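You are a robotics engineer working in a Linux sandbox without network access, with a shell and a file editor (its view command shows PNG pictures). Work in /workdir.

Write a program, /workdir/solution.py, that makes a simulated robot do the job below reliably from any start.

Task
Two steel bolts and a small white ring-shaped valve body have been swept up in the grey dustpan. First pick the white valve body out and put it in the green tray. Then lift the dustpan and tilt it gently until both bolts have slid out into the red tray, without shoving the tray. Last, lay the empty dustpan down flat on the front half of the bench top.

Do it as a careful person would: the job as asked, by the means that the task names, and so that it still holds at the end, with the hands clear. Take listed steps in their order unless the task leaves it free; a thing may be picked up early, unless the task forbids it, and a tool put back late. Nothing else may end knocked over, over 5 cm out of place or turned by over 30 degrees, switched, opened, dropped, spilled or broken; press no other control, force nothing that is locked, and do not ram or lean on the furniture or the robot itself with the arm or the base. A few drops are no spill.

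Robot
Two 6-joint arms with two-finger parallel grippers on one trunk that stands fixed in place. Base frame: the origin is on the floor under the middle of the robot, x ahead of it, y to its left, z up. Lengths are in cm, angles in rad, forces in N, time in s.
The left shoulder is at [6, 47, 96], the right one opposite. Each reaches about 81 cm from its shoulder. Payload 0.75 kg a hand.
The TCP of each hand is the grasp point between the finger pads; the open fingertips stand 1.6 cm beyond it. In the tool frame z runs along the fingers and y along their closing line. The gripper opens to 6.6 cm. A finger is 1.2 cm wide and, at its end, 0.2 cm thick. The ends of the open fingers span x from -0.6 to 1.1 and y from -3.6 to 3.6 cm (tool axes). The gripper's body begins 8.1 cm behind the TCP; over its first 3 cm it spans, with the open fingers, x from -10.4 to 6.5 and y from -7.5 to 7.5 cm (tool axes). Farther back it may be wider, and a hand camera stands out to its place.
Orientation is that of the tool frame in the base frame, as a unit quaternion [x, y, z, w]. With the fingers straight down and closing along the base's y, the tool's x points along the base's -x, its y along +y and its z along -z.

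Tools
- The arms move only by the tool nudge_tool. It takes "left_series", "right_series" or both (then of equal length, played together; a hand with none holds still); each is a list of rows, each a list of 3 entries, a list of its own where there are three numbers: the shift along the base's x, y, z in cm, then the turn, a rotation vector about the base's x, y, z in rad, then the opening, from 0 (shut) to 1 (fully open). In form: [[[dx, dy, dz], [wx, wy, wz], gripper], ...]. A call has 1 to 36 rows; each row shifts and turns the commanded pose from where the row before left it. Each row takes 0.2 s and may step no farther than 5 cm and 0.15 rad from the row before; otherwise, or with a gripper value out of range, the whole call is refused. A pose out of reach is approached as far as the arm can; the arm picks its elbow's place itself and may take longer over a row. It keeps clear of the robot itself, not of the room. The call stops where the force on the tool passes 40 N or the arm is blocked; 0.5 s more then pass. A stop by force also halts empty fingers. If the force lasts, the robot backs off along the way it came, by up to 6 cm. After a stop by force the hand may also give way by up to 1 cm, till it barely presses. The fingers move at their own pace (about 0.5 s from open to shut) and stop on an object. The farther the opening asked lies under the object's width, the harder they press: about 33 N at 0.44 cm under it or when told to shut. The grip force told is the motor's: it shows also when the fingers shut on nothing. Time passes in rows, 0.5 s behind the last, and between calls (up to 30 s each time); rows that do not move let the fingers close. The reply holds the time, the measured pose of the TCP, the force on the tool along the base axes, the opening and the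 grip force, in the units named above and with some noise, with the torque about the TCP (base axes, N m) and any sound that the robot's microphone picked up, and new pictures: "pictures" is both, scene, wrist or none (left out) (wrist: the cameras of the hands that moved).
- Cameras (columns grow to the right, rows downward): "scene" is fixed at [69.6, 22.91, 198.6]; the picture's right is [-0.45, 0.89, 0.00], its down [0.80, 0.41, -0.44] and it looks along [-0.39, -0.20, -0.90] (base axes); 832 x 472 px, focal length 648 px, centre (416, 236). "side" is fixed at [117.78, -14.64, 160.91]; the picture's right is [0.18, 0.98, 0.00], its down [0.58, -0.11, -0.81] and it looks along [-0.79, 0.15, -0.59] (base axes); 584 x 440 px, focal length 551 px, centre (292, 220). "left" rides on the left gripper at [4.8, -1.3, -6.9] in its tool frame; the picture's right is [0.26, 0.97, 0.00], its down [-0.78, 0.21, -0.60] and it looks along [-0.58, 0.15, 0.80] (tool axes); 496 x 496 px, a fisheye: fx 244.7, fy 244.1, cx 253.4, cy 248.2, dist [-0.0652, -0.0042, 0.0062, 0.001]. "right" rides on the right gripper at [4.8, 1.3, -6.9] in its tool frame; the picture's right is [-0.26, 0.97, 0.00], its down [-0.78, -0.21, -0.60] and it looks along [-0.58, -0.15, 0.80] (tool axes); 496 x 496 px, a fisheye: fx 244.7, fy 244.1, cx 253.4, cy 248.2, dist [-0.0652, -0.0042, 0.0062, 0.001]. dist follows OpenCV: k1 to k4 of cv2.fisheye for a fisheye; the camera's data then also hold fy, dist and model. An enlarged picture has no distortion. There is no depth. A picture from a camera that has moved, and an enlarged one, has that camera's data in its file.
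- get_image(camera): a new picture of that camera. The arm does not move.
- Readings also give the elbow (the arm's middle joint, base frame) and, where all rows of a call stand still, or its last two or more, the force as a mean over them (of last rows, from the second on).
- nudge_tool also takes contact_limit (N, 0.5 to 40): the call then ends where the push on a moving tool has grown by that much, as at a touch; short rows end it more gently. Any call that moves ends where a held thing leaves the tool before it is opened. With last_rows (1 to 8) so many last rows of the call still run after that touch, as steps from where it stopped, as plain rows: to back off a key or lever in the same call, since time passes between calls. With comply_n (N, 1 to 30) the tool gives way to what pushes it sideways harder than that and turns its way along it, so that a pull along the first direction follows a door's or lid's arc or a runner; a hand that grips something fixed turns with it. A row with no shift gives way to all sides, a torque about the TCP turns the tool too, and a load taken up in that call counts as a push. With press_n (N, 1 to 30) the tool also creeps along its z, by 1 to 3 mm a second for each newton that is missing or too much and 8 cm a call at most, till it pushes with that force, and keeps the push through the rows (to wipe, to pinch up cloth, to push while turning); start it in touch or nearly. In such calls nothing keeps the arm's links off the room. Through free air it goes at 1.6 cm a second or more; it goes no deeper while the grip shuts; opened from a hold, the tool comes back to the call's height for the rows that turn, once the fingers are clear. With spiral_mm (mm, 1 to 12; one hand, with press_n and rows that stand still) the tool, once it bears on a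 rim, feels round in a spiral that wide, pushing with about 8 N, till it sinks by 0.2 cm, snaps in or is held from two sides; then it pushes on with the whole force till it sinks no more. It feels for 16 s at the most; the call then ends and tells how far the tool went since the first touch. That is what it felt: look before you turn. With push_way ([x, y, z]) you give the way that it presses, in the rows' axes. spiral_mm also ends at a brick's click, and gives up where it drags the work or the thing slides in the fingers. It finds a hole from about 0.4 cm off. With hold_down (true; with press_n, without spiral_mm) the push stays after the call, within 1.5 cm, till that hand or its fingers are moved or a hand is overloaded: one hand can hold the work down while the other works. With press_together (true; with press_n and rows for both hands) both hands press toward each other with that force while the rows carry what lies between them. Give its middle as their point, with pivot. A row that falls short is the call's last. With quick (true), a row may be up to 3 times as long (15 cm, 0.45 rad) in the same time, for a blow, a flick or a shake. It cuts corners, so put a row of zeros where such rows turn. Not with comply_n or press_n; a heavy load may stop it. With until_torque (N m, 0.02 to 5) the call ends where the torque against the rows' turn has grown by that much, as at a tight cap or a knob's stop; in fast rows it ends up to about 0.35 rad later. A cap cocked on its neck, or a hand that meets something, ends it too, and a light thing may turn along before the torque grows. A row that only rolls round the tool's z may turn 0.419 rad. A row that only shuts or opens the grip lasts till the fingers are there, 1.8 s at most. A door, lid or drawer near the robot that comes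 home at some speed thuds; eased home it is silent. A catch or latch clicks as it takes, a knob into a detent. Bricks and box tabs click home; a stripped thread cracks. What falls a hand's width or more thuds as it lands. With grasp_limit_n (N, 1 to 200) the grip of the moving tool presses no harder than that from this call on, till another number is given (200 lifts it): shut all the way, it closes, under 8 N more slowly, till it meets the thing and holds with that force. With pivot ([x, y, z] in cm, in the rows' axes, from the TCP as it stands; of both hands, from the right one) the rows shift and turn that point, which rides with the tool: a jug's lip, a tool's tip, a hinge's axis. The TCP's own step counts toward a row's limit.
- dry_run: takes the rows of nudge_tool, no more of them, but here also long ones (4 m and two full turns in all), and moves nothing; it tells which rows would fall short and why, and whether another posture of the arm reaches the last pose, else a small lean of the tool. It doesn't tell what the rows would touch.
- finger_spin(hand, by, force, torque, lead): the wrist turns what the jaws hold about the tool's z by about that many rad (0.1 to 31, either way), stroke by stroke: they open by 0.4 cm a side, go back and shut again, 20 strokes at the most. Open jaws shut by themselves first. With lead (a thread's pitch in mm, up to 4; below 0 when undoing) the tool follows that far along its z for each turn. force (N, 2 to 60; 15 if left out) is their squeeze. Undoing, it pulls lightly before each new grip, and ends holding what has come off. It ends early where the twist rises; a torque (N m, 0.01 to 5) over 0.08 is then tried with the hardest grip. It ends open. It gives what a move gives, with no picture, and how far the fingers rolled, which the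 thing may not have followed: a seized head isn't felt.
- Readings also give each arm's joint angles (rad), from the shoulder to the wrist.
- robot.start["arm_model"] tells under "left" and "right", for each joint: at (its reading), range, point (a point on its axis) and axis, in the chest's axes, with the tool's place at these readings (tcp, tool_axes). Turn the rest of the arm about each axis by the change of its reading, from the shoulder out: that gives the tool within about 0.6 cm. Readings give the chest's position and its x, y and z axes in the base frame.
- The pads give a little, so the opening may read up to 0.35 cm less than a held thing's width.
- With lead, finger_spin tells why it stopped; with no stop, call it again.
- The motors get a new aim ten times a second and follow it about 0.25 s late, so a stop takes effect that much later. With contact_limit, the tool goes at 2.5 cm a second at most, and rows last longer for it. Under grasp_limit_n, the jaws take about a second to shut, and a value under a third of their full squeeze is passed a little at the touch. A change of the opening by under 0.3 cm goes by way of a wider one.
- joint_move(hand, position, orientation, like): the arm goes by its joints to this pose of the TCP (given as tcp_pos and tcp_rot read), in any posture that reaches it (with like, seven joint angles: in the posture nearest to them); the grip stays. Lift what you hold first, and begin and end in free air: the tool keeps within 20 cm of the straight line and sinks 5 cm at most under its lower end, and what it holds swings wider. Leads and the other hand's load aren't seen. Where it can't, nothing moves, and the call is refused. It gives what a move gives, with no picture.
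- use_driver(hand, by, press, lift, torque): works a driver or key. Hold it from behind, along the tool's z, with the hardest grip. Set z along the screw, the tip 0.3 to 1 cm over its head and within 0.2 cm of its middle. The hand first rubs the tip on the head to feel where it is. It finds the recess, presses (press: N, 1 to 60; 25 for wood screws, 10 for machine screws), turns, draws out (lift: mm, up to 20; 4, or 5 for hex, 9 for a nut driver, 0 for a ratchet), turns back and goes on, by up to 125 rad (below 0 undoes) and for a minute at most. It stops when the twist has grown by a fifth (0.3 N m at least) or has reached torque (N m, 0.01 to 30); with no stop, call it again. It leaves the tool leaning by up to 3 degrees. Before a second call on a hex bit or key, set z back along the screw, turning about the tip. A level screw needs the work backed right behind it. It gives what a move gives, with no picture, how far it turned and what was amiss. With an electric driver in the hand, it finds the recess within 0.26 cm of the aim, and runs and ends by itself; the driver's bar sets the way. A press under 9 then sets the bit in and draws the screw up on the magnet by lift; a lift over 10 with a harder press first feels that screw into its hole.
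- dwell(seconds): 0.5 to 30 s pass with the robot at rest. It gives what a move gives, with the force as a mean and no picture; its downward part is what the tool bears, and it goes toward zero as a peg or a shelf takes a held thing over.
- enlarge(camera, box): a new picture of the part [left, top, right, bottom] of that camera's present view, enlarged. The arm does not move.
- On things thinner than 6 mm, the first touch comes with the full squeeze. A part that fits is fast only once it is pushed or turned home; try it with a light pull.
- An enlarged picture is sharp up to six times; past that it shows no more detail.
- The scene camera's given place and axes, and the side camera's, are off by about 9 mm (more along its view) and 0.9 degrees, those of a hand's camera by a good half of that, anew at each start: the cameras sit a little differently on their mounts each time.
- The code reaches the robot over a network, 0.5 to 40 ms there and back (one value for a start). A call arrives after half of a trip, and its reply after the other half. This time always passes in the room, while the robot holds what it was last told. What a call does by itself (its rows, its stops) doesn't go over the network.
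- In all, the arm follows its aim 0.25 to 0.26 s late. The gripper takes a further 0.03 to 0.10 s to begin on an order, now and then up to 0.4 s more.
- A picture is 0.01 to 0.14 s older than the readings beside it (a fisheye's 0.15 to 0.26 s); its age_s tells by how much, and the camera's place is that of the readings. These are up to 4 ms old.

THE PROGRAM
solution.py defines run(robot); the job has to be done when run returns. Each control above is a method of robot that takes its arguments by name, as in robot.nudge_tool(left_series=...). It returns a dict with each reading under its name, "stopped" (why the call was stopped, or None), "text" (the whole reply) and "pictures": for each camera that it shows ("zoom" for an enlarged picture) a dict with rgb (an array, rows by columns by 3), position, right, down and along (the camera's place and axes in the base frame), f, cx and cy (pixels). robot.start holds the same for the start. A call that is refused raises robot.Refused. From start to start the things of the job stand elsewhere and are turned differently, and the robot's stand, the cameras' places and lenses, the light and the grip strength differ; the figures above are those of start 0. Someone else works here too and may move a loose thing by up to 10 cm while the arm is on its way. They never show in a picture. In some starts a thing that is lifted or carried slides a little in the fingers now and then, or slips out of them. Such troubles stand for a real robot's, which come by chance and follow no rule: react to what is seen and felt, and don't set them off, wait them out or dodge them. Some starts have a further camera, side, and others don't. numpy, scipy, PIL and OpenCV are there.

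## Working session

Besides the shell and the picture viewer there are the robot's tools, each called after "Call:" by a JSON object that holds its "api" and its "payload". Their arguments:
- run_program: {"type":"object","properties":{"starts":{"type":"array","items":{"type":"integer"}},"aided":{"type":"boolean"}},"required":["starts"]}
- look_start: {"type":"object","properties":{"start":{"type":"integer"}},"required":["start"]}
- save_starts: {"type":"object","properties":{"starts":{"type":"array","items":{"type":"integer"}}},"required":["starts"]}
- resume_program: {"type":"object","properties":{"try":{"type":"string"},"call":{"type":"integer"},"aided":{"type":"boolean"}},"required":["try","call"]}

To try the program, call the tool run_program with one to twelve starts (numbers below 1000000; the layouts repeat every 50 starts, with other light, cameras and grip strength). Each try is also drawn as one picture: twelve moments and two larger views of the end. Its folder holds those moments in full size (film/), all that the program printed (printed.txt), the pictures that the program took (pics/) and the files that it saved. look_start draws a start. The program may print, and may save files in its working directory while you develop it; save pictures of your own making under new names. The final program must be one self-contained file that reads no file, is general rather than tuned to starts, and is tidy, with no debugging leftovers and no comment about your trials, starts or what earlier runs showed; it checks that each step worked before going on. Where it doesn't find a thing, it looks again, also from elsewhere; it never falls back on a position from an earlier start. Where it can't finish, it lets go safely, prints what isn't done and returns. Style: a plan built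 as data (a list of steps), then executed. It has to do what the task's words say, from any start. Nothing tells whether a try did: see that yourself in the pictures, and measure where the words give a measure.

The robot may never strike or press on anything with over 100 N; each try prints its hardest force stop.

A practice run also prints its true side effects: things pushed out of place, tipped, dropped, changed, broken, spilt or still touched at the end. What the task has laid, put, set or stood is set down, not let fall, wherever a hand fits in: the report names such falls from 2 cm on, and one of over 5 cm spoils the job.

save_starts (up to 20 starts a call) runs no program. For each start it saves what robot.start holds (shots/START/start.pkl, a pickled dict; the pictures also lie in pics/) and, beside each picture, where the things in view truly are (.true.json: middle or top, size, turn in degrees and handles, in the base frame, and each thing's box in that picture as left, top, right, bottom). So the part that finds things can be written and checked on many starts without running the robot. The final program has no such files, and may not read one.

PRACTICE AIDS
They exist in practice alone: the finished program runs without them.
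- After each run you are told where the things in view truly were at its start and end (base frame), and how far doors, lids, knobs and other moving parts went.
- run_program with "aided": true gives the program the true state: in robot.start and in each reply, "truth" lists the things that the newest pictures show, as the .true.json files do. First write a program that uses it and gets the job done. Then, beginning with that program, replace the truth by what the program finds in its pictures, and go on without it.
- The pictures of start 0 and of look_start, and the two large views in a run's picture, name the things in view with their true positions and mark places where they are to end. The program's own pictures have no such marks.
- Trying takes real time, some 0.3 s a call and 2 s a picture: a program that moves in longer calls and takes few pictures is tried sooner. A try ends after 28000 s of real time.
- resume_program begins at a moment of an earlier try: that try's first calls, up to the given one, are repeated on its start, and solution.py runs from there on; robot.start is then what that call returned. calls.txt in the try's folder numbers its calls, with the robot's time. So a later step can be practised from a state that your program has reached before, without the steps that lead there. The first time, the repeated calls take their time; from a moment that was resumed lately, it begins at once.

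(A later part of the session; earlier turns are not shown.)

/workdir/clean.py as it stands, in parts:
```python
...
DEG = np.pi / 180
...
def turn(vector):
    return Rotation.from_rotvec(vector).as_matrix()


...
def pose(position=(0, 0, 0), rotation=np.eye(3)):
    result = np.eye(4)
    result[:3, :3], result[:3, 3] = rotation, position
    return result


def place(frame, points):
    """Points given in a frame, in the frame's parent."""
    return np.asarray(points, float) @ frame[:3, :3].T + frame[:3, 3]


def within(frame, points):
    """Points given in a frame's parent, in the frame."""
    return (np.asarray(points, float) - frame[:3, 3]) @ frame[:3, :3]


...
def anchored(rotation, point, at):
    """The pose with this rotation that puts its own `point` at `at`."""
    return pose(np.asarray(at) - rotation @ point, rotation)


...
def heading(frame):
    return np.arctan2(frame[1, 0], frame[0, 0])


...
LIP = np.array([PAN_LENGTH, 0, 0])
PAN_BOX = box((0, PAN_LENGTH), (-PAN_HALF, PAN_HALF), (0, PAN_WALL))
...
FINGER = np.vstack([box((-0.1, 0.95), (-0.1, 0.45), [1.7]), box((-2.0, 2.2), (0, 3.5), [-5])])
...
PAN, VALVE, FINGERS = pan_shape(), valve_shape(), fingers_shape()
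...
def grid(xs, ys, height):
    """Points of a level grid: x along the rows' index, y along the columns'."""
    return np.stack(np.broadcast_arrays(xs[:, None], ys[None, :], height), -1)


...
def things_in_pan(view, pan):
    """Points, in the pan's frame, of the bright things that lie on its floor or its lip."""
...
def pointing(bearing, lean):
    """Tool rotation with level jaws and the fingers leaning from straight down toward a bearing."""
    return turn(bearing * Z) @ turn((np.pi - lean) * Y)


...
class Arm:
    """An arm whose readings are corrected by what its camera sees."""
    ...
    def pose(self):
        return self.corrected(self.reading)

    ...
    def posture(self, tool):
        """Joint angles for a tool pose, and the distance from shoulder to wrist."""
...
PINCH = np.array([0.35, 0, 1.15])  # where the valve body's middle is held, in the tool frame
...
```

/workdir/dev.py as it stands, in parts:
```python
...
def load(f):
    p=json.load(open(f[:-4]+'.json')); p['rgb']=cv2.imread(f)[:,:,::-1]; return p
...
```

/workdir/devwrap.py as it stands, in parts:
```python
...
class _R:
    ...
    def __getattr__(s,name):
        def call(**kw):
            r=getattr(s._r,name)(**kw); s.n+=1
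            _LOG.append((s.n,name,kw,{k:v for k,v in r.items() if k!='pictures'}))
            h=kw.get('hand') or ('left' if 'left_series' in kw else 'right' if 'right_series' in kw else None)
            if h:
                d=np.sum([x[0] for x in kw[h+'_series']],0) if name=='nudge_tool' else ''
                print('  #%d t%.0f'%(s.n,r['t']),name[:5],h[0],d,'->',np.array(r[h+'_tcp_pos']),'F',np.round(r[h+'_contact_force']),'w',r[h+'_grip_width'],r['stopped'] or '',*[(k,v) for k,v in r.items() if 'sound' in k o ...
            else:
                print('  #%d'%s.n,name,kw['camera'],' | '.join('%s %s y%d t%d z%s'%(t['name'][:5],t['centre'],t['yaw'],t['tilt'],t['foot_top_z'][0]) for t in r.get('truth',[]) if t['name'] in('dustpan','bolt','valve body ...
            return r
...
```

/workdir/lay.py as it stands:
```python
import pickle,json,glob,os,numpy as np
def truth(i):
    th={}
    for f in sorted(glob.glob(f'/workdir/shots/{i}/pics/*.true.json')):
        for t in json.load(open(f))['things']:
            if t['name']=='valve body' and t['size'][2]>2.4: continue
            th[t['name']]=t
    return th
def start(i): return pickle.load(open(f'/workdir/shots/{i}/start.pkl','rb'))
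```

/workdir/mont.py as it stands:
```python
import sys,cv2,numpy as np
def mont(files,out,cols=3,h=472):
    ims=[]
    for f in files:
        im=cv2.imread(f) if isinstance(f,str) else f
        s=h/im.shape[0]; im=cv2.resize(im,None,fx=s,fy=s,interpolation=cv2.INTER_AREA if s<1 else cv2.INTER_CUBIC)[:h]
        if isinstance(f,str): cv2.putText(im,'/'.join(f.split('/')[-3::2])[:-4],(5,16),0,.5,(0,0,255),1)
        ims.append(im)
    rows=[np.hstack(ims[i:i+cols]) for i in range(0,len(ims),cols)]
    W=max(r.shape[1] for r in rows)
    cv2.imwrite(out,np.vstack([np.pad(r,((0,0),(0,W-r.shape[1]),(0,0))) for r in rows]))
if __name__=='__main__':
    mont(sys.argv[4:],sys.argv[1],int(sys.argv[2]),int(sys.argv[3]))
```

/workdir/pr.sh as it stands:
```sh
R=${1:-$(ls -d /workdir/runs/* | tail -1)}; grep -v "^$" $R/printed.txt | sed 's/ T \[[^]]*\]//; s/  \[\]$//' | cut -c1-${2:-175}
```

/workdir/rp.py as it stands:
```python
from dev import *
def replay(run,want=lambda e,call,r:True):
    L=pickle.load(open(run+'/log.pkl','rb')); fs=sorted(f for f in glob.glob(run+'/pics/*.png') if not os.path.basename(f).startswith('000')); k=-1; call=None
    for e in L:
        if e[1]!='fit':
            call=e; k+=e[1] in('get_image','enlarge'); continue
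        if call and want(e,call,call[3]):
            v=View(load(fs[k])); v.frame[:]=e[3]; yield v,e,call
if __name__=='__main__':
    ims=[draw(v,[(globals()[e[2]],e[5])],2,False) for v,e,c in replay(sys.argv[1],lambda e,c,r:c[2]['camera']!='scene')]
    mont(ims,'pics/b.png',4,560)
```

```bash
cd /workdir && sh pr.sh runs/015_start19 230 | sed -n '/== pick_valve/,/== lift_pan/p' | grep -v "find_tray" | head -48; cat > t6.py <<'E'
from dev import *
for run in sorted(glob.glob('runs/01[56]_*')):
    L=[e for e in pickle.load(open(run+'/log.pkl','rb')) if e[1]=='nudge_tool']
    out=[]
    for h in('left','right'):
        el=[e[3][h+'_joint angles'][3]-.196 for e in L if h+'_series' in e[2]]
        if el: out.append('%.1f'%(60.59*np.cos(min(el)/2)))
    g=[e for e in L if 'left_series' in e[2] and e[2]['left_series'][0][2]==0]
    print(run[5:],*out,'pinch %.1f'%(60.59*np.cos((g[0][3]['left_joint angles'][3]-.196)/2)) if g else '',end=' | ')
E
python3 t6.py
```

```text
== pick_valve
  #7 enlarge scene 
     fit VALVE [52.71  1.89 89.55][0. 0. 0.] d [-2.5   8.05  0.  ] [0. 0. 0.] share 0.95
     choose_pinch (array([ 0.1 , -0.56, -0.82]), array([0.98, 0.17, 0.  ]), np.float64(56.9), np.float64(0.16))
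  #8 t18 joint l  -> [ 49.3   11.12 110.06] F [-21.  13. -11.] w 6.59 
  #9 t20 nudge l [ 1.95 -1.46 -9.12] -> [ 51.33   9.57 101.42] F [ 5. -2.  8.] w 6.59 
       miss [-0.02 -0.03  0.08]
  #10 get_image left 
     fit PAN [44.19 -5.89 87.62][0.8 1.8 0.7] d [-0.18  0.2  -0.38] [0.7 1.8 1.1] share 0.84
  #11 t24 nudge l [0. 0. 0.] -> [ 51.29   9.51 101.21] F [0. 0. 5.] w 4.8 
  #12 t27 nudge l [ 1.47 -7.17 -5.53] -> [52.78  2.54 95.25] F [-26.  20.  -5.] w 4.8 
       miss [ 0.18  0.1  -0.01]
  #13 get_image left 
     fit VALVE [52.71  1.97 89.49][0. 0. 0.] d [ 0.    0.08 -0.06] [0. 0. 0.] share 1.00
  #14 t30 nudge l [-0.33  0.09 -3.47] -> [52.59  2.51 92.48] F [ 4. -3.  6.] w 4.8 
       miss [-0.01 -0.01  0.28]
  #15 get_image left 
     fit VALVE [52.69  1.81 89.5 ][0. 0. 0.] d [-0.02 -0.09 -0.05] [0. 0. 0.] share 0.88
  #16 t34 nudge l [-0.01 -0.08 -2.33] -> [52.51  2.26 90.5 ] F [ 6. -3.  8.] w 4.77 
       miss [-0.07 -0.17  0.35]
  #17 t35 nudge l [ 0.22  0.06 -0.01] -> [52.52  2.25 90.5 ] F [-19.  14.   4.] w 4.8 
       miss [-0.06 -0.18  0.35]
  #18 t36 nudge l [ 0.1   0.15 -0.27] -> [52.53  2.23 90.48] F [-22.  15.   5.] w 4.82 
       miss [-0.05 -0.2   0.33]
  #19 t38 nudge l [-0.13  0.34 -0.75] -> [52.52  2.24 90.47] F [ 20. -16.  18.] w 4.8 
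       miss [-0.06 -0.19  0.32]
  #20 t39 nudge l [0. 0. 0.] -> [52.38  2.13 90.48] F [ 10. -10.  15.] w 2.46 
  #21 t42 nudge l [ 0.34 -0.25  8.87] -> [52.8   2.53 95.81] F [-12.  10.  -7.] w 2.46 
       miss [ 0.42  0.4  -0.97]
  #22 t43 nudge l [-0.56 -0.3   1.14] -> [52.64  2.41 96.04] F [ 17. -12.  -1.] w 2.46 
       miss [ 0.26  0.28 -0.74]
  #23 t45 nudge l [-0.26 -0.28  0.74] -> [52.39  2.09 96.67] F [ 24. -18.   2.] w 2.46 
       miss [ 0.01 -0.04 -0.11]
== check_valve_held
== set_valve_down
  #24 enlarge scene valve [52.3, 1.9, 96.2] y-77 t4 z94.9 | dustp [49.5, -5.7, 91.2] y-2 t0 z88.0 | bolt [53.4, -2.9, 89.2] y-90 t0 z88.4 | bolt [53.2, -8.8, 89.2] y-91 t0 z88.4
  #25 t51 nudge l [-1.82 18.31 -0.53] -> [50.27 20.21 97.66] F [ 2. -0. -5.] w 2.46 
       miss [-0.27 -0.21  1.32]
  #26 t52 nudge l [ 0.28  0.2  -2.93] -> [50.55 20.29 96.6 ] F [ 1. -4.  7.] w 2.46 
       miss [ 0.01 -0.13  0.26]
  #27 get_image left valve [50.2, 19.9, 95.9] y11 t2 z94.7
     fit GREEN [52.44 20.73 88.32][103.7  -0.6  -1.2] d [1.45 0.42 0.32] [ 0.9 -1.1  2.2] share 0.79
  #28 t58 nudge l [ 1.29  0.35 -6.28] -> [51.74 20.76 90.29] F [ 2. -4.  6.] w 2.46 
       miss [-0.1   0.12 -0.03]
== release_valve
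  #29 t59 nudge l [0. 0. 0.] -> [51.78 20.83 90.21] F [ 1. -1.  7.] w 4.77 
  #30 t61 nudge l [ 0.36 -0.31 12.62] -> [ 52.23  20.53 100.3 ] F [ -2.   2. -10.] w 4.77 
       miss [ 0.45 -0.3  -0.44]
015_start18 58.7 46.1 pinch 56.6 | 015_start19 58.8 40.8 pinch 57.0 | 015_start2 60.5 52.9 pinch 56.3 | 015_start21 58.6 50.5 pinch 56.6 | 015_start22 60.6 38.5 pinch 58.1 | 015_start37 60.5 45.2 pinch 58.5 | 016_start12 57.1 44.3 pinch 54.7 | 016_start13 60.6 46.1  | 016_start14 56.3 43.8 pinch 51.5 | 016_start16 58.0 53.2 pinch 53.1 | 016_start18 58.7 46.1 pinch 56.7 | 016_start20 59.8 53.7 pinch 57.9 | 016_start24 57.0 37.7 pinch 54.8 | 016_start3 58.3 43.0 pinch 56.1 | 016_start5 58.9 43.0 pinch 55.9 | 016_start9 60.1 48.4 pinch 56.0 | 
```

```bash
cd /workdir && cat > t5.py <<'E'
from dev import *
class Rb: pass
EQ=ConvexHull(FINGER).equations
def cl(t,o,p):
    l=within(t,p); l[:,1]=abs(l[:,1])-o/2; d=(l@EQ[:,:3].T+EQ[:,3]).max(1); return d.min(),l[d.argmin()]
r=Rb(); r.start=start(13); arm=Arm(r,'left')
for ref,up in[((60,10),0),((60,10),.5),((60,15),.5)]:
    pan=pose((ref[0]-15.62,ref[1]-16,88)); valve=place(pan,(8.32,8,1.55+up))
    bolt=place(pan,grid(np.arange(7.4,9.3,.2),np.arange(4.9,5.95,.2),1.8).reshape(-1,3))
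    walls=place(pan,PAN.samples[PAN.samples[:,0,2]>1,0][::2])
    print(ref,up)
    for b in range(-90,-49,10):
        row=[]
        for l in range(20,41,5):
            t=anchored(pointing(b*DEG,l*DEG),PINCH,valve)
            row.append('%d:%.1f/%5.2f/%5.2f/%.1f'%(l,arm.posture(t)[1],cl(t,4.8,walls)[0],cl(t,2.6,walls)[0],cl(t,4.8,bolt)[0]))
        print('  ',b,*row,cl(t,4.8,walls)[1])
E
python3 t5.py; ls runs/015_start19/film; python3 - <<'E'
import pickle
L=[e for e in pickle.load(open('/workdir/runs/015_start19/log.pkl','rb')) if e[1]=='nudge_tool']
print(L[0][3].keys()); print(L[5][3]['text'])
E
```

```text
(60, 10) 0
   -90 20:61.8/ 1.11/ 1.11/1.5 25:60.6/ 0.68/ 0.68/1.5 30:59.4/ 0.25/ 0.25/1.5 35:58.3/-0.20/-0.20/1.5 40:57.3/-0.64/-0.64/1.4 [ 1.34  1.02 -3.9 ]
   -80 20:61.0/ 1.46/ 1.51/1.3 25:59.5/ 1.09/ 1.09/1.3 30:58.1/ 0.63/ 0.63/1.3 35:56.8/ 0.15/ 0.15/1.3 40:55.6/-0.28/-0.32/1.3 [ 1.75  0.27 -4.24]
   -70 20:60.3/ 0.83/ 0.96/1.1 25:58.7/ 0.63/ 0.73/1.1 30:57.1/ 0.41/ 0.49/1.1 35:55.6/ 0.18/ 0.21/1.1 40:54.1/-0.09/-0.10/1.0 [ 1.65  0.09 -2.51]
   -60 20:59.8/ 0.37/ 0.61/0.8 25:58.1/ 0.15/ 0.36/0.8 30:56.4/-0.02/ 0.15/0.8 35:54.7/-0.25/-0.12/0.8 40:53.1/-0.47/-0.39/0.8 [ 1.11  1.38 -1.74]
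   -50 20:59.6/ 0.04/ 0.28/0.4 25:57.8/-0.17/ 0.13/0.5 30:56.0/-0.31/-0.10/0.5 35:54.2/-0.56/-0.35/0.5 40:52.6/-0.75/-0.59/0.4 [ 0.84  1.09 -1.84]
(60, 10) 0.5
   -90 20:61.9/ 1.37/ 1.37/1.5 25:60.7/ 0.98/ 0.98/1.5 30:59.5/ 0.57/ 0.57/1.4 35:58.4/ 0.16/ 0.16/1.4 40:57.4/-0.26/-0.26/1.4 [ 1.66  1.02 -3.51]
   -80 20:61.1/ 1.66/ 1.76/1.3 25:59.6/ 1.38/ 1.38/1.3 30:58.3/ 0.95/ 0.95/1.2 35:56.9/ 0.51/ 0.51/1.1 40:55.7/ 0.06/ 0.06/1.1 [ 2.04 -0.02 -3.81]
   -70 20:60.4/ 1.06/ 1.19/1.1 25:58.8/ 0.92/ 1.02/1.0 30:57.2/ 0.73/ 0.79/1.0 35:55.7/ 0.53/ 0.56/0.9 40:54.2/ 0.30/ 0.28/0.8 [ 1.99 -0.18 -2.26]
   -60 20:59.9/ 0.62/ 0.80/0.8 25:58.2/ 0.44/ 0.65/0.7 30:56.5/ 0.25/ 0.42/0.7 35:54.8/ 0.10/ 0.22/0.6 40:53.2/-0.12/-0.01/0.6 [ 1.37  1.63 -1.2 ]
   -50 20:59.7/ 0.23/ 0.54/0.4 25:57.9/ 0.12/ 0.40/0.4 30:56.1/-0.08/ 0.18/0.3 35:54.4/-0.20/ 0.01/0.3 40:52.7/-0.42/-0.26/0.3 [ 1.08  1.31 -1.27]
(60, 15) 0.5
   -90 20:59.0/ 1.37/ 1.37/1.5 25:57.8/ 0.98/ 0.98/1.5 30:56.8/ 0.57/ 0.57/1.4 35:55.8/ 0.16/ 0.16/1.4 40:54.8/-0.26/-0.26/1.4 [ 1.66  1.62 -3.51]
   -80 20:58.1/ 1.66/ 1.76/1.3 25:56.7/ 1.38/ 1.38/1.3 30:55.4/ 0.95/ 0.95/1.2 35:54.1/ 0.51/ 0.51/1.1 40:52.9/ 0.06/ 0.06/1.1 [ 2.04 -0.02 -3.81]
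   -70 20:57.3/ 1.06/ 1.19/1.1 25:55.8/ 0.92/ 1.02/1.0 30:54.3/ 0.73/ 0.79/1.0 35:52.8/ 0.53/ 0.56/0.9 40:51.4/ 0.30/ 0.28/0.8 [ 1.99 -0.18 -2.26]
   -60 20:56.8/ 0.62/ 0.80/0.8 25:55.1/ 0.44/ 0.65/0.7 30:53.4/ 0.25/ 0.42/0.7 35:51.8/ 0.10/ 0.22/0.6 40:50.2/-0.12/-0.01/0.6 [ 1.37  1.63 -1.2 ]
   -50 20:56.5/ 0.23/ 0.54/0.4 25:54.7/ 0.12/ 0.40/0.4 30:52.9/-0.08/ 0.18/0.3 35:51.2/-0.20/ 0.01/0.3 40:49.5/-0.42/-0.26/0.3 [ 1.08  1.31 -1.27]
00_0s.png
01_9s.png
02_24s.png
03_42s.png
04_63s.png
05_73s.png
06_94s.png
07_108s.png
08_130s.png
09_158s.png
10_180s.png
11_207s.png
dict_keys(['stopped', 'text', 't', 'left_tcp_pos', 'left_tcp_rot', 'left_contact_force', 'left_wrist_torque', 'left_grip_width', 'left_finger_force', 'left_joint angles', 'left_elbow', 'right_tcp_pos', 'right_tcp_rot', 'right_contact_force', 'right_wrist_torque', 'right_grip_width', 'right_finger_force', 'right_joint angles', 'right_elbow', "left joints allow a turn about the tool's z of", 'chest position', 'chest axes', 'truth'])
t: 35.2
left_tcp_pos: [52.52, 2.25, 90.5]
left_tcp_rot: [0.602, 0.741, -0.198, 0.221]
left_contact_force: [-18.9, 13.6, 3.9]
left_wrist_torque: [0.1, -0.14, 0.18]
left_grip_width: 4.8
left_finger_force: 0.0
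left_joint angles: [0.644, 0.84, 0.0, 0.887, 0.483, 1.012, -0.895]
left_elbow: [26.99, 31.2, 111.59]
right_tcp_pos: [23.15, -60.05, 116.62]
right_tcp_rot: [0.321, 0.947, 0.003, -0.008]
right_contact_force: [3.4, -2.2, 2.1]
right_wrist_torque: [-0.02, 0.03, -0.05]
right_grip_width: 6.59
right_finger_force: 0.0
right_joint angles: [-0.651, -0.398, 0.0, 1.607, 0.0, 1.951, 0.002]
right_elbow: [1.11, -43.29, 126.0]
left joints allow a turn about the tool's z of: [2.094, -3.84]
chest position: [-0.01, 0.01, 96.0]
chest axes: [[1.0, 0.0, 0.0001], [0.0, 1.0, 0.0], [-0.0001, 0.0, 1.0]]
```

```bash
cd /workdir && sed -n '60,66p' runs/016_start3/calls.txt | cut -c1-150; cat > solution.py <<'E'
import numpy as np,time
def run(robot):
    ax=np.array([np.sin(np.radians(30)),np.cos(np.radians(30)),0]); tcp=np.array(robot.start['right_tcp_pos'])
    lip=np.array([20.92+21.67*.965*.866,-28.6-21.67*.965*.5,94.2])-tcp
    def show(r):
        b=[t for t in r['truth'] if t['name'] in('bolt','scrap tray','dustpan')]
        print(r['t'],' | '.join('%s %s y%d t%d'%(t['name'][:4],t['centre'],t['yaw'],t['tilt']) for t in b)); return np.array([t['centre'] for t in b if t['name']=='bolt'])
    b0=show(robot.get_image(camera='scene'))
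    for k in range(22):
        r=robot.nudge_tool(right_series=[[[0,0,0],(ax*(0.03 if k==0 else 0.007)).tolist(),0]],pivot=lip.tolist())
        b=show(robot.get_image(camera='scene'))
        if b.shape!=b0.shape or abs(b-b0)[:,:2].max()>0.7:
            for j in range(25):
                time.sleep(0.03); show(robot.get_image(camera='scene'))
            break
        b0=b
    print('\n'*3000)
E
```

```text
60 115.9 s enlarge
61 120.7 s nudge_tool
62 120.8 s enlarge
63 128.4 s nudge_tool
64 128.5 s enlarge
65 131.3 s nudge_tool
66 131.3 s enlarge
```

Call:
{"api": "resume_program", "payload": {"try": "runs/016_start3", "call": 62, "aided": true}}

```text
start 3: the program crashed; ended at 121 s after 1 calls; force stops 0; side effects: dustpan is still touched; dustpan doesn't lie flat; picture: runs/017_start3/film.png
truly, at the start (base frame, cm): valve body middle [47.7, 7.0, 89.5], turned -90.0 degrees; passed tray middle [44.3, 25.9, 90.0], turned -15.0 degrees; dustpan middle [43.9, -1.0, 91.2], turned 0.0 degrees; scrap tray middle [40.4, -39.1, 90.2], turned -163.0 degrees; bolt middle [47.7, 2.0, 89.2], turned -90.0 degrees; bolt middle [47.7, -4.0, 89.2], turned -90.0 degrees; bench top top [55.0, 15.0, 88.0], turned -90.0 degrees
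truly, at the end (base frame, cm): valve body middle [44.5, 26.0, 89.4], turned -101.0 degrees; passed tray middle [44.3, 25.9, 90.0], turned -15.0 degrees; dustpan middle [24.7, -29.9, 101.5], turned -30.0 degrees; scrap tray middle [40.4, -39.1, 90.2], turned -163.0 degrees; bolt middle [28.9, -28.9, 98.6], turned -120.0 degrees; bolt middle [25.9, -34.1, 98.6], turned -120.0 degrees; bench top top [55.0, 15.0, 88.0], turned -90.0 degrees
truly, parts that move: kitchen scale tare button slides from 0 (shut) to 2 (open) mm: -0 at the start, -0 to -0 on the way, -0 at the end; seal test button slides from 0 (shut) to 4 (open) mm: -0 at the start, -0 to -0 on the way, -0 at the end; pressure plate slides from 0 (shut) to 52 (open) mm: 0 at the start, 0 to 0 on the way, 0 at the end; sealing screw turns from 0 (shut) to 1980 (open) degrees: 0 at the start, 0 to 0 on the way, 0 at the end
Traceback (most recent call last):
  File "solution.py", line 8, in run
    b0=show(robot.get_image(camera='scene'))
  File "solution.py", line 7, in show
    print(r['t'],' | '.join('%s %s y%d t%d'%(t['name'][:4],t['centre'],t['yaw'],t['tilt']) for t in b)); return np.array([t['centre'] for t in b if t['name']=='bolt'])
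          ~^^^^^
KeyError: 't'
```

```bash
cd /workdir && sed -i "s/print(r\['t'\],/print(/" solution.py
```

```text
(no output)
```

Call:
{"api": "resume_program", "payload": {"try": "runs/016_start3", "call": 62, "aided": true}}

```text
start 3: the program ran to its end; ended at 127 s after 36 calls; force stops 0; side effects: dustpan is still touched; dustpan doesn't lie flat; picture: runs/018_start3/film.png
truly, at the start (base frame, cm): valve body middle [47.7, 7.0, 89.5], turned -90.0 degrees; passed tray middle [44.3, 25.9, 90.0], turned -15.0 degrees; dustpan middle [43.9, -1.0, 91.2], turned 0.0 degrees; scrap tray middle [40.4, -39.1, 90.2], turned -163.0 degrees; bolt middle [47.7, 2.0, 89.2], turned -90.0 degrees; bolt middle [47.7, -4.0, 89.2], turned -90.0 degrees; bench top top [55.0, 15.0, 88.0], turned -90.0 degrees
truly, at the end (base frame, cm): valve body middle [44.5, 26.0, 89.4], turned -101.0 degrees; passed tray middle [44.3, 25.9, 90.0], turned -15.0 degrees; dustpan middle [25.1, -29.9, 102.6], turned -30.0 degrees; scrap tray middle [40.3, -39.2, 90.2], turned -163.0 degrees; bolt middle [37.4, -40.4, 88.9], turned -174.0 degrees; bolt middle [37.1, -44.2, 88.9], turned 141.0 degrees; bench top top [55.0, 15.0, 88.0], turned -90.0 degrees
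```

```bash
cd /workdir && R=$(ls -d runs/* | tail -1); paste <(grep get_image $R/calls.txt | awk '$2>120.7{print $2}') <(sh pr.sh $R 200)
```

```text
120.8	dust [24.7, -29.9, 101.5] y-30 t16 | scra [40.4, -39.1, 90.2] y-163 t0 | bolt [28.9, -28.9, 98.6] y-120 t15 | bolt [25.9, -34.1, 98.6] y-120 t15
121.6	dust [25.0, -30.0, 102.0] y-30 t18 | scra [40.4, -39.1, 90.2] y-163 t0 | bolt [29.1, -29.0, 99.0] y-121 t17 | bolt [26.0, -34.1, 99.0] y-121 t17
122.3	dust [25.0, -30.0, 102.1] y-31 t18 | scra [40.4, -39.1, 90.2] y-163 t0 | bolt [29.2, -28.9, 99.1] y-121 t17 | bolt [26.1, -34.1, 99.0] y-121 t17
123.1	dust [25.0, -30.0, 102.3] y-30 t18 | scra [40.4, -39.1, 90.2] y-163 t0 | bolt [29.1, -28.9, 99.2] y-121 t18 | bolt [26.1, -34.0, 99.2] y-121 t18
123.9	dust [25.0, -30.1, 102.5] y-30 t19 | scra [40.4, -39.1, 90.2] y-163 t0 | bolt [29.1, -28.9, 99.4] y-120 t19 | bolt [26.1, -34.1, 99.4] y-120 t19
124.6	dust [25.1, -29.9, 102.6] y-30 t19 | scra [40.4, -39.1, 90.2] y-163 t0 | bolt [30.6, -30.0, 98.9] y-125 t19 | bolt [27.7, -35.2, 98.8] y-125 t19
124.7	dust [25.1, -29.9, 102.6] y-30 t19 | scra [40.4, -39.1, 90.2] y-163 t0 | bolt [31.7, -30.9, 98.4] y-125 t19 | bolt [28.8, -36.2, 98.3] y-125 t19
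124.8	dust [25.1, -29.9, 102.6] y-30 t19 | scra [40.4, -39.1, 90.2] y-163 t0 | bolt [33.2, -32.1, 97.8] y-125 t19 | bolt [30.2, -37.4, 97.7] y-124 t19
124.9	dust [25.1, -29.9, 102.6] y-30 t19 | scra [40.4, -39.1, 90.2] y-163 t0 | bolt [34.4, -33.2, 97.2] y-125 t19 | bolt [31.5, -38.5, 97.1] y-124 t19
124.9	dust [25.1, -29.9, 102.6] y-30 t19 | scra [40.4, -39.1, 90.2] y-163 t0 | bolt [35.9, -34.4, 96.8] y-120 t76 | bolt [33.0, -39.6, 96.7] y-120 t85
125.0	dust [25.1, -29.9, 102.6] y-30 t19 | scra [40.4, -39.1, 90.2] y-163 t0 | bolt [37.2, -35.4, 95.8] y-134 t168 | bolt [34.4, -40.7, 95.5] y-136 t160
125.1	dust [25.1, -29.9, 102.6] y-30 t19 | scra [40.4, -39.1, 90.2] y-163 t0 | bolt [39.1, -36.7, 94.1] y-158 t108 | bolt [36.8, -42.4, 93.6] y-146 t147
125.2	dust [25.1, -29.9, 102.6] y-30 t19 | scra [40.4, -39.1, 90.2] y-163 t0 | bolt [41.2, -38.2, 92.6] y-166 t52 | bolt [38.6, -44.9, 92.1] y-130 t155
125.2	dust [25.1, -29.9, 102.6] y-30 t19 | scra [40.4, -39.1, 90.2] y-163 t0 | bolt [40.7, -38.7, 92.8] y-160 t46 | bolt [38.6, -46.8, 92.2] y-126 t109
125.3	dust [25.1, -29.9, 102.6] y-30 t19 | scra [40.4, -39.1, 90.2] y-163 t0 | bolt [38.9, -39.6, 90.2] y-156 t38 | bolt [38.1, -46.9, 91.8] y-167 t107
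125.4	dust [25.1, -29.9, 102.6] y-30 t19 | scra [40.4, -39.1, 90.2] y-163 t0 | bolt [37.9, -40.3, 90.7] y-154 t76 | bolt [38.2, -46.4, 91.1] y166 t126
125.5	dust [25.1, -29.9, 102.6] y-30 t19 | scra [40.3, -39.2, 90.2] y-163 t0 | bolt [37.6, -41.2, 89.0] y-172 t174 | bolt [37.8, -45.0, 90.6] y145 t143
125.5	dust [25.1, -29.9, 102.6] y-30 t19 | scra [40.3, -39.2, 90.2] y-163 t0 | bolt [37.6, -40.9, 89.0] y-168 t132 | bolt [37.1, -44.1, 89.0] y142 t149
125.6	dust [25.1, -29.9, 102.6] y-30 t19 | scra [40.3, -39.2, 90.2] y-163 t0 | bolt [37.4, -40.4, 88.9] y-174 t120 | bolt [37.1, -44.1, 89.0] y142 t149
125.7	dust [25.1, -29.9, 102.6] y-30 t19 | scra [40.3, -39.2, 90.2] y-163 t0 | bolt [37.4, -40.4, 88.9] y-174 t119 | bolt [37.1, -44.1, 88.9] y141 t153
125.8	dust [25.1, -29.9, 102.6] y-30 t19 | scra [40.3, -39.2, 90.2] y-163 t0 | bolt [37.4, -40.4, 88.9] y-174 t119 | bolt [37.1, -44.2, 88.9] y141 t154
125.8	dust [25.1, -29.9, 102.6] y-30 t19 | scra [40.3, -39.2, 90.2] y-163 t0 | bolt [37.4, -40.4, 88.9] y-174 t119 | bolt [37.1, -44.2, 88.9] y141 t154
125.9	dust [25.1, -29.9, 102.6] y-30 t19 | scra [40.3, -39.2, 90.2] y-163 t0 | bolt [37.4, -40.4, 88.9] y-174 t119 | bolt [37.1, -44.2, 88.9] y141 t154
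126.0	dust [25.1, -29.9, 102.6] y-30 t19 | scra [40.3, -39.2, 90.2] y-163 t0 | bolt [37.4, -40.4, 88.9] y-174 t119 | bolt [37.1, -44.2, 88.9] y141 t154
126.1	dust [25.1, -29.9, 102.6] y-30 t19 | scra [40.3, -39.2, 90.2] y-163 t0 | bolt [37.4, -40.4, 88.9] y-174 t119 | bolt [37.1, -44.2, 88.9] y141 t154
126.2	dust [25.1, -29.9, 102.6] y-30 t19 | scra [40.3, -39.2, 90.2] y-163 t0 | bolt [37.4, -40.4, 88.9] y-174 t119 | bolt [37.1, -44.2, 88.9] y141 t154
126.2	dust [25.1, -29.9, 102.6] y-30 t19 | scra [40.3, -39.2, 90.2] y-163 t0 | bolt [37.4, -40.4, 88.9] y-174 t119 | bolt [37.1, -44.2, 88.9] y141 t154
126.3	dust [25.1, -29.9, 102.6] y-30 t19 | scra [40.3, -39.2, 90.2] y-163 t0 | bolt [37.4, -40.4, 88.9] y-174 t119 | bolt [37.1, -44.2, 88.9] y141 t154
126.4	dust [25.1, -29.9, 102.6] y-30 t19 | scra [40.3, -39.2, 90.2] y-163 t0 | bolt [37.4, -40.4, 88.9] y-174 t119 | bolt [37.1, -44.2, 88.9] y141 t154
126.5	dust [25.1, -29.9, 102.6] y-30 t19 | scra [40.3, -39.2, 90.2] y-163 t0 | bolt [37.4, -40.4, 88.9] y-174 t119 | bolt [37.1, -44.2, 88.9] y141 t154
126.5	dust [25.1, -29.9, 102.6] y-30 t19 | scra [40.3, -39.2, 90.2] y-163 t0 | bolt [37.4, -40.4, 88.9] y-174 t119 | bolt [37.1, -44.2, 88.9] y141 t154
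```

```bash
cd /workdir && cat > t6.py <<'E'
from rp import *
import collections
D=collections.defaultdict(list)
for i in range(40):
    t=truth(i); r=np.array(t['scrap tray']['centre'])
    for n,o in t.items():
        if 'centre' in o and n not in('scrap tray','dustpan'): D[n].append((np.hypot(*(np.array(o['centre'])-r)[:2]),o['centre'][2]+o['size'][2]/2-88,i))
print([(n,)+tuple(np.round(min(v),1).tolist()) for n,v in D.items() if min(v)[0]<42])
for run in sorted(glob.glob('runs/01[56]_*')):
    L=pickle.load(open(run+'/log.pkl','rb')); fits=[]
    for e in L:
        if e[1]!='fit': call=e
        elif e[2]=='PAN' and call[1]=='enlarge':
            t=[t for t in call[3]['truth'] if t['name']=='dustpan']
            if t: fits.append((e[5],t[0]))
    P0=fits[1][0]; C=anchored(turn(heading(P0)*Z),LIP/2,[*place(P0,LIP/2)[:2],88])@np.linalg.inv(P0)
    s=[(place(T,(4.52,0,3.2))[2]-t['centre'][2],place(C@T,(4.52,0,3.2))[2]-t['centre'][2],place(T,PAN_BOX)[:,2].min()-t['foot_top_z'][0],place(C@T,PAN_BOX)[:,2].min()-t['foot_top_z'][0],t['foot_top_z'][0]) for T,t in fits if t['tilt']>=14]
    off=[]
    for v,e,c in replay(run,lambda e,c,r:e[2]=='PAN' and c[1]=='enlarge'):
        p=things_in_pan(v,e[5])
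        if 80<len(p)<230: off.append(p[:,1].mean()-(p[:,1].min()+p[:,1].max())/2)
    if s: print(run[5:],np.mean(s,0),np.min(s,0)[-1],np.round(off,1))
E
python3 t6.py
```

```text
Traceback (most recent call last):
  File "/workdir/t6.py", line 7, in <module>
    if 'centre' in o and n not in('scrap tray','dustpan'): D[n].append((np.hypot(*(np.array(o['centre'])-r)[:2]),o['centre'][2]+o['size'][2]/2-88,i))
                                                                                                                                ~^^^^^^^^
KeyError: 'size'
```

```bash
cd /workdir && sed -i "s/if 'centre' in o and/if 'size' in o and 'centre' in o and/" t6.py; python3 t6.py
```

```text
[('valve body', 32.4, 2.7, 2.0), ('bolt', 21.5, 2.0, 2.0), ('connector housing', 28.3, 1.9, 15.0)]
015_start19 [-0.13 -0.02 -0.02 -0.01 94.85] 94.4 [ 0.4  0.4  0.4  0.4  0.5  0.5  0.2 -0.1  0.1  0.2  0.3]
015_start2 [ 0.01 -0.05  0.01 -0.01 94.  ] 93.9 [ 0.1  0.2  0.2  0.2  0.1  0.2  0.2  0.1 -0.1]
015_start21 [ 0.32  0.04  0.44  0.05 93.93] 93.8 [0.4 0.5 0.5 0.5 0.1 0.4 0.4 0.2 0.3 0.3]
015_start22 [ 0.2   0.02  0.35  0.04 93.56] 93.0 [ 0.3  0.4  0.3  0.3  0.3  0.2 -0.   0.2  0.2  0.2 -0.1]
015_start37 [-0.37 -0.11 -0.69 -0.09 94.55] 94.1 [ 0.2  0.3  0.2  0.2  0.3  0.2  0.4  0.4  0.1  0.3 -0.1]
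016_start12 [ 0.01 -0.01 -0.11  0.06 94.17] 94.1 [0.2 0.2 0.1 0.2 0.4 0.2 0.2 0.2 0.3]
016_start14 [ 0.34 -0.11  0.18 -0.1  94.45] 94.4 [-0.4 -0.2 -0.4 -0.3 -0.3 -0.1 -0.   0.3  0.3  0.3]
016_start16 [ 0.27 -0.06  0.38 -0.09 94.25] 94.1 [0.1 0.  0.1 0.1 0.2 0.  0.2 0.3 0.3 0.4]
016_start18 [ 0.55  0.19  0.52  0.14 93.63] 93.6 [0.1 0.2 0.2 0.2 0.2 0.4 0.3 0.1 0.1]
016_start20 [-0.11 -0.06  0.05 -0.09 94.17] 94.1 [0.3 0.6 0.6 0.5 0.3 0.7 0.5 0.2 0.1]
016_start24 [ 0.24 -0.15  0.38 -0.08 93.87] 93.7 [ 0.2  0.4  0.3  0.3  0.2 -0.2  0.3  0.1  0.2]
016_start3 [ 0.3  -0.11  0.47 -0.11 93.85] 93.7 [0.2 0.2 0.2 0.2 0.1 0.4 0.5 0.5 0.6 0.2 0.1]
016_start5 [-0.52  0.04 -0.16  0.   94.3 ] 94.1 [ 0.2  0.4  0.2  0.2  0.4  0.4  0.1  0.4  0.2 -0.4]
016_start9 [ 0.27 -0.14  0.21 -0.09 94.17] 94.1 [0.1 0.3 0.1 0.1 0.2 0.5 0.2 0.2 0.3]
```

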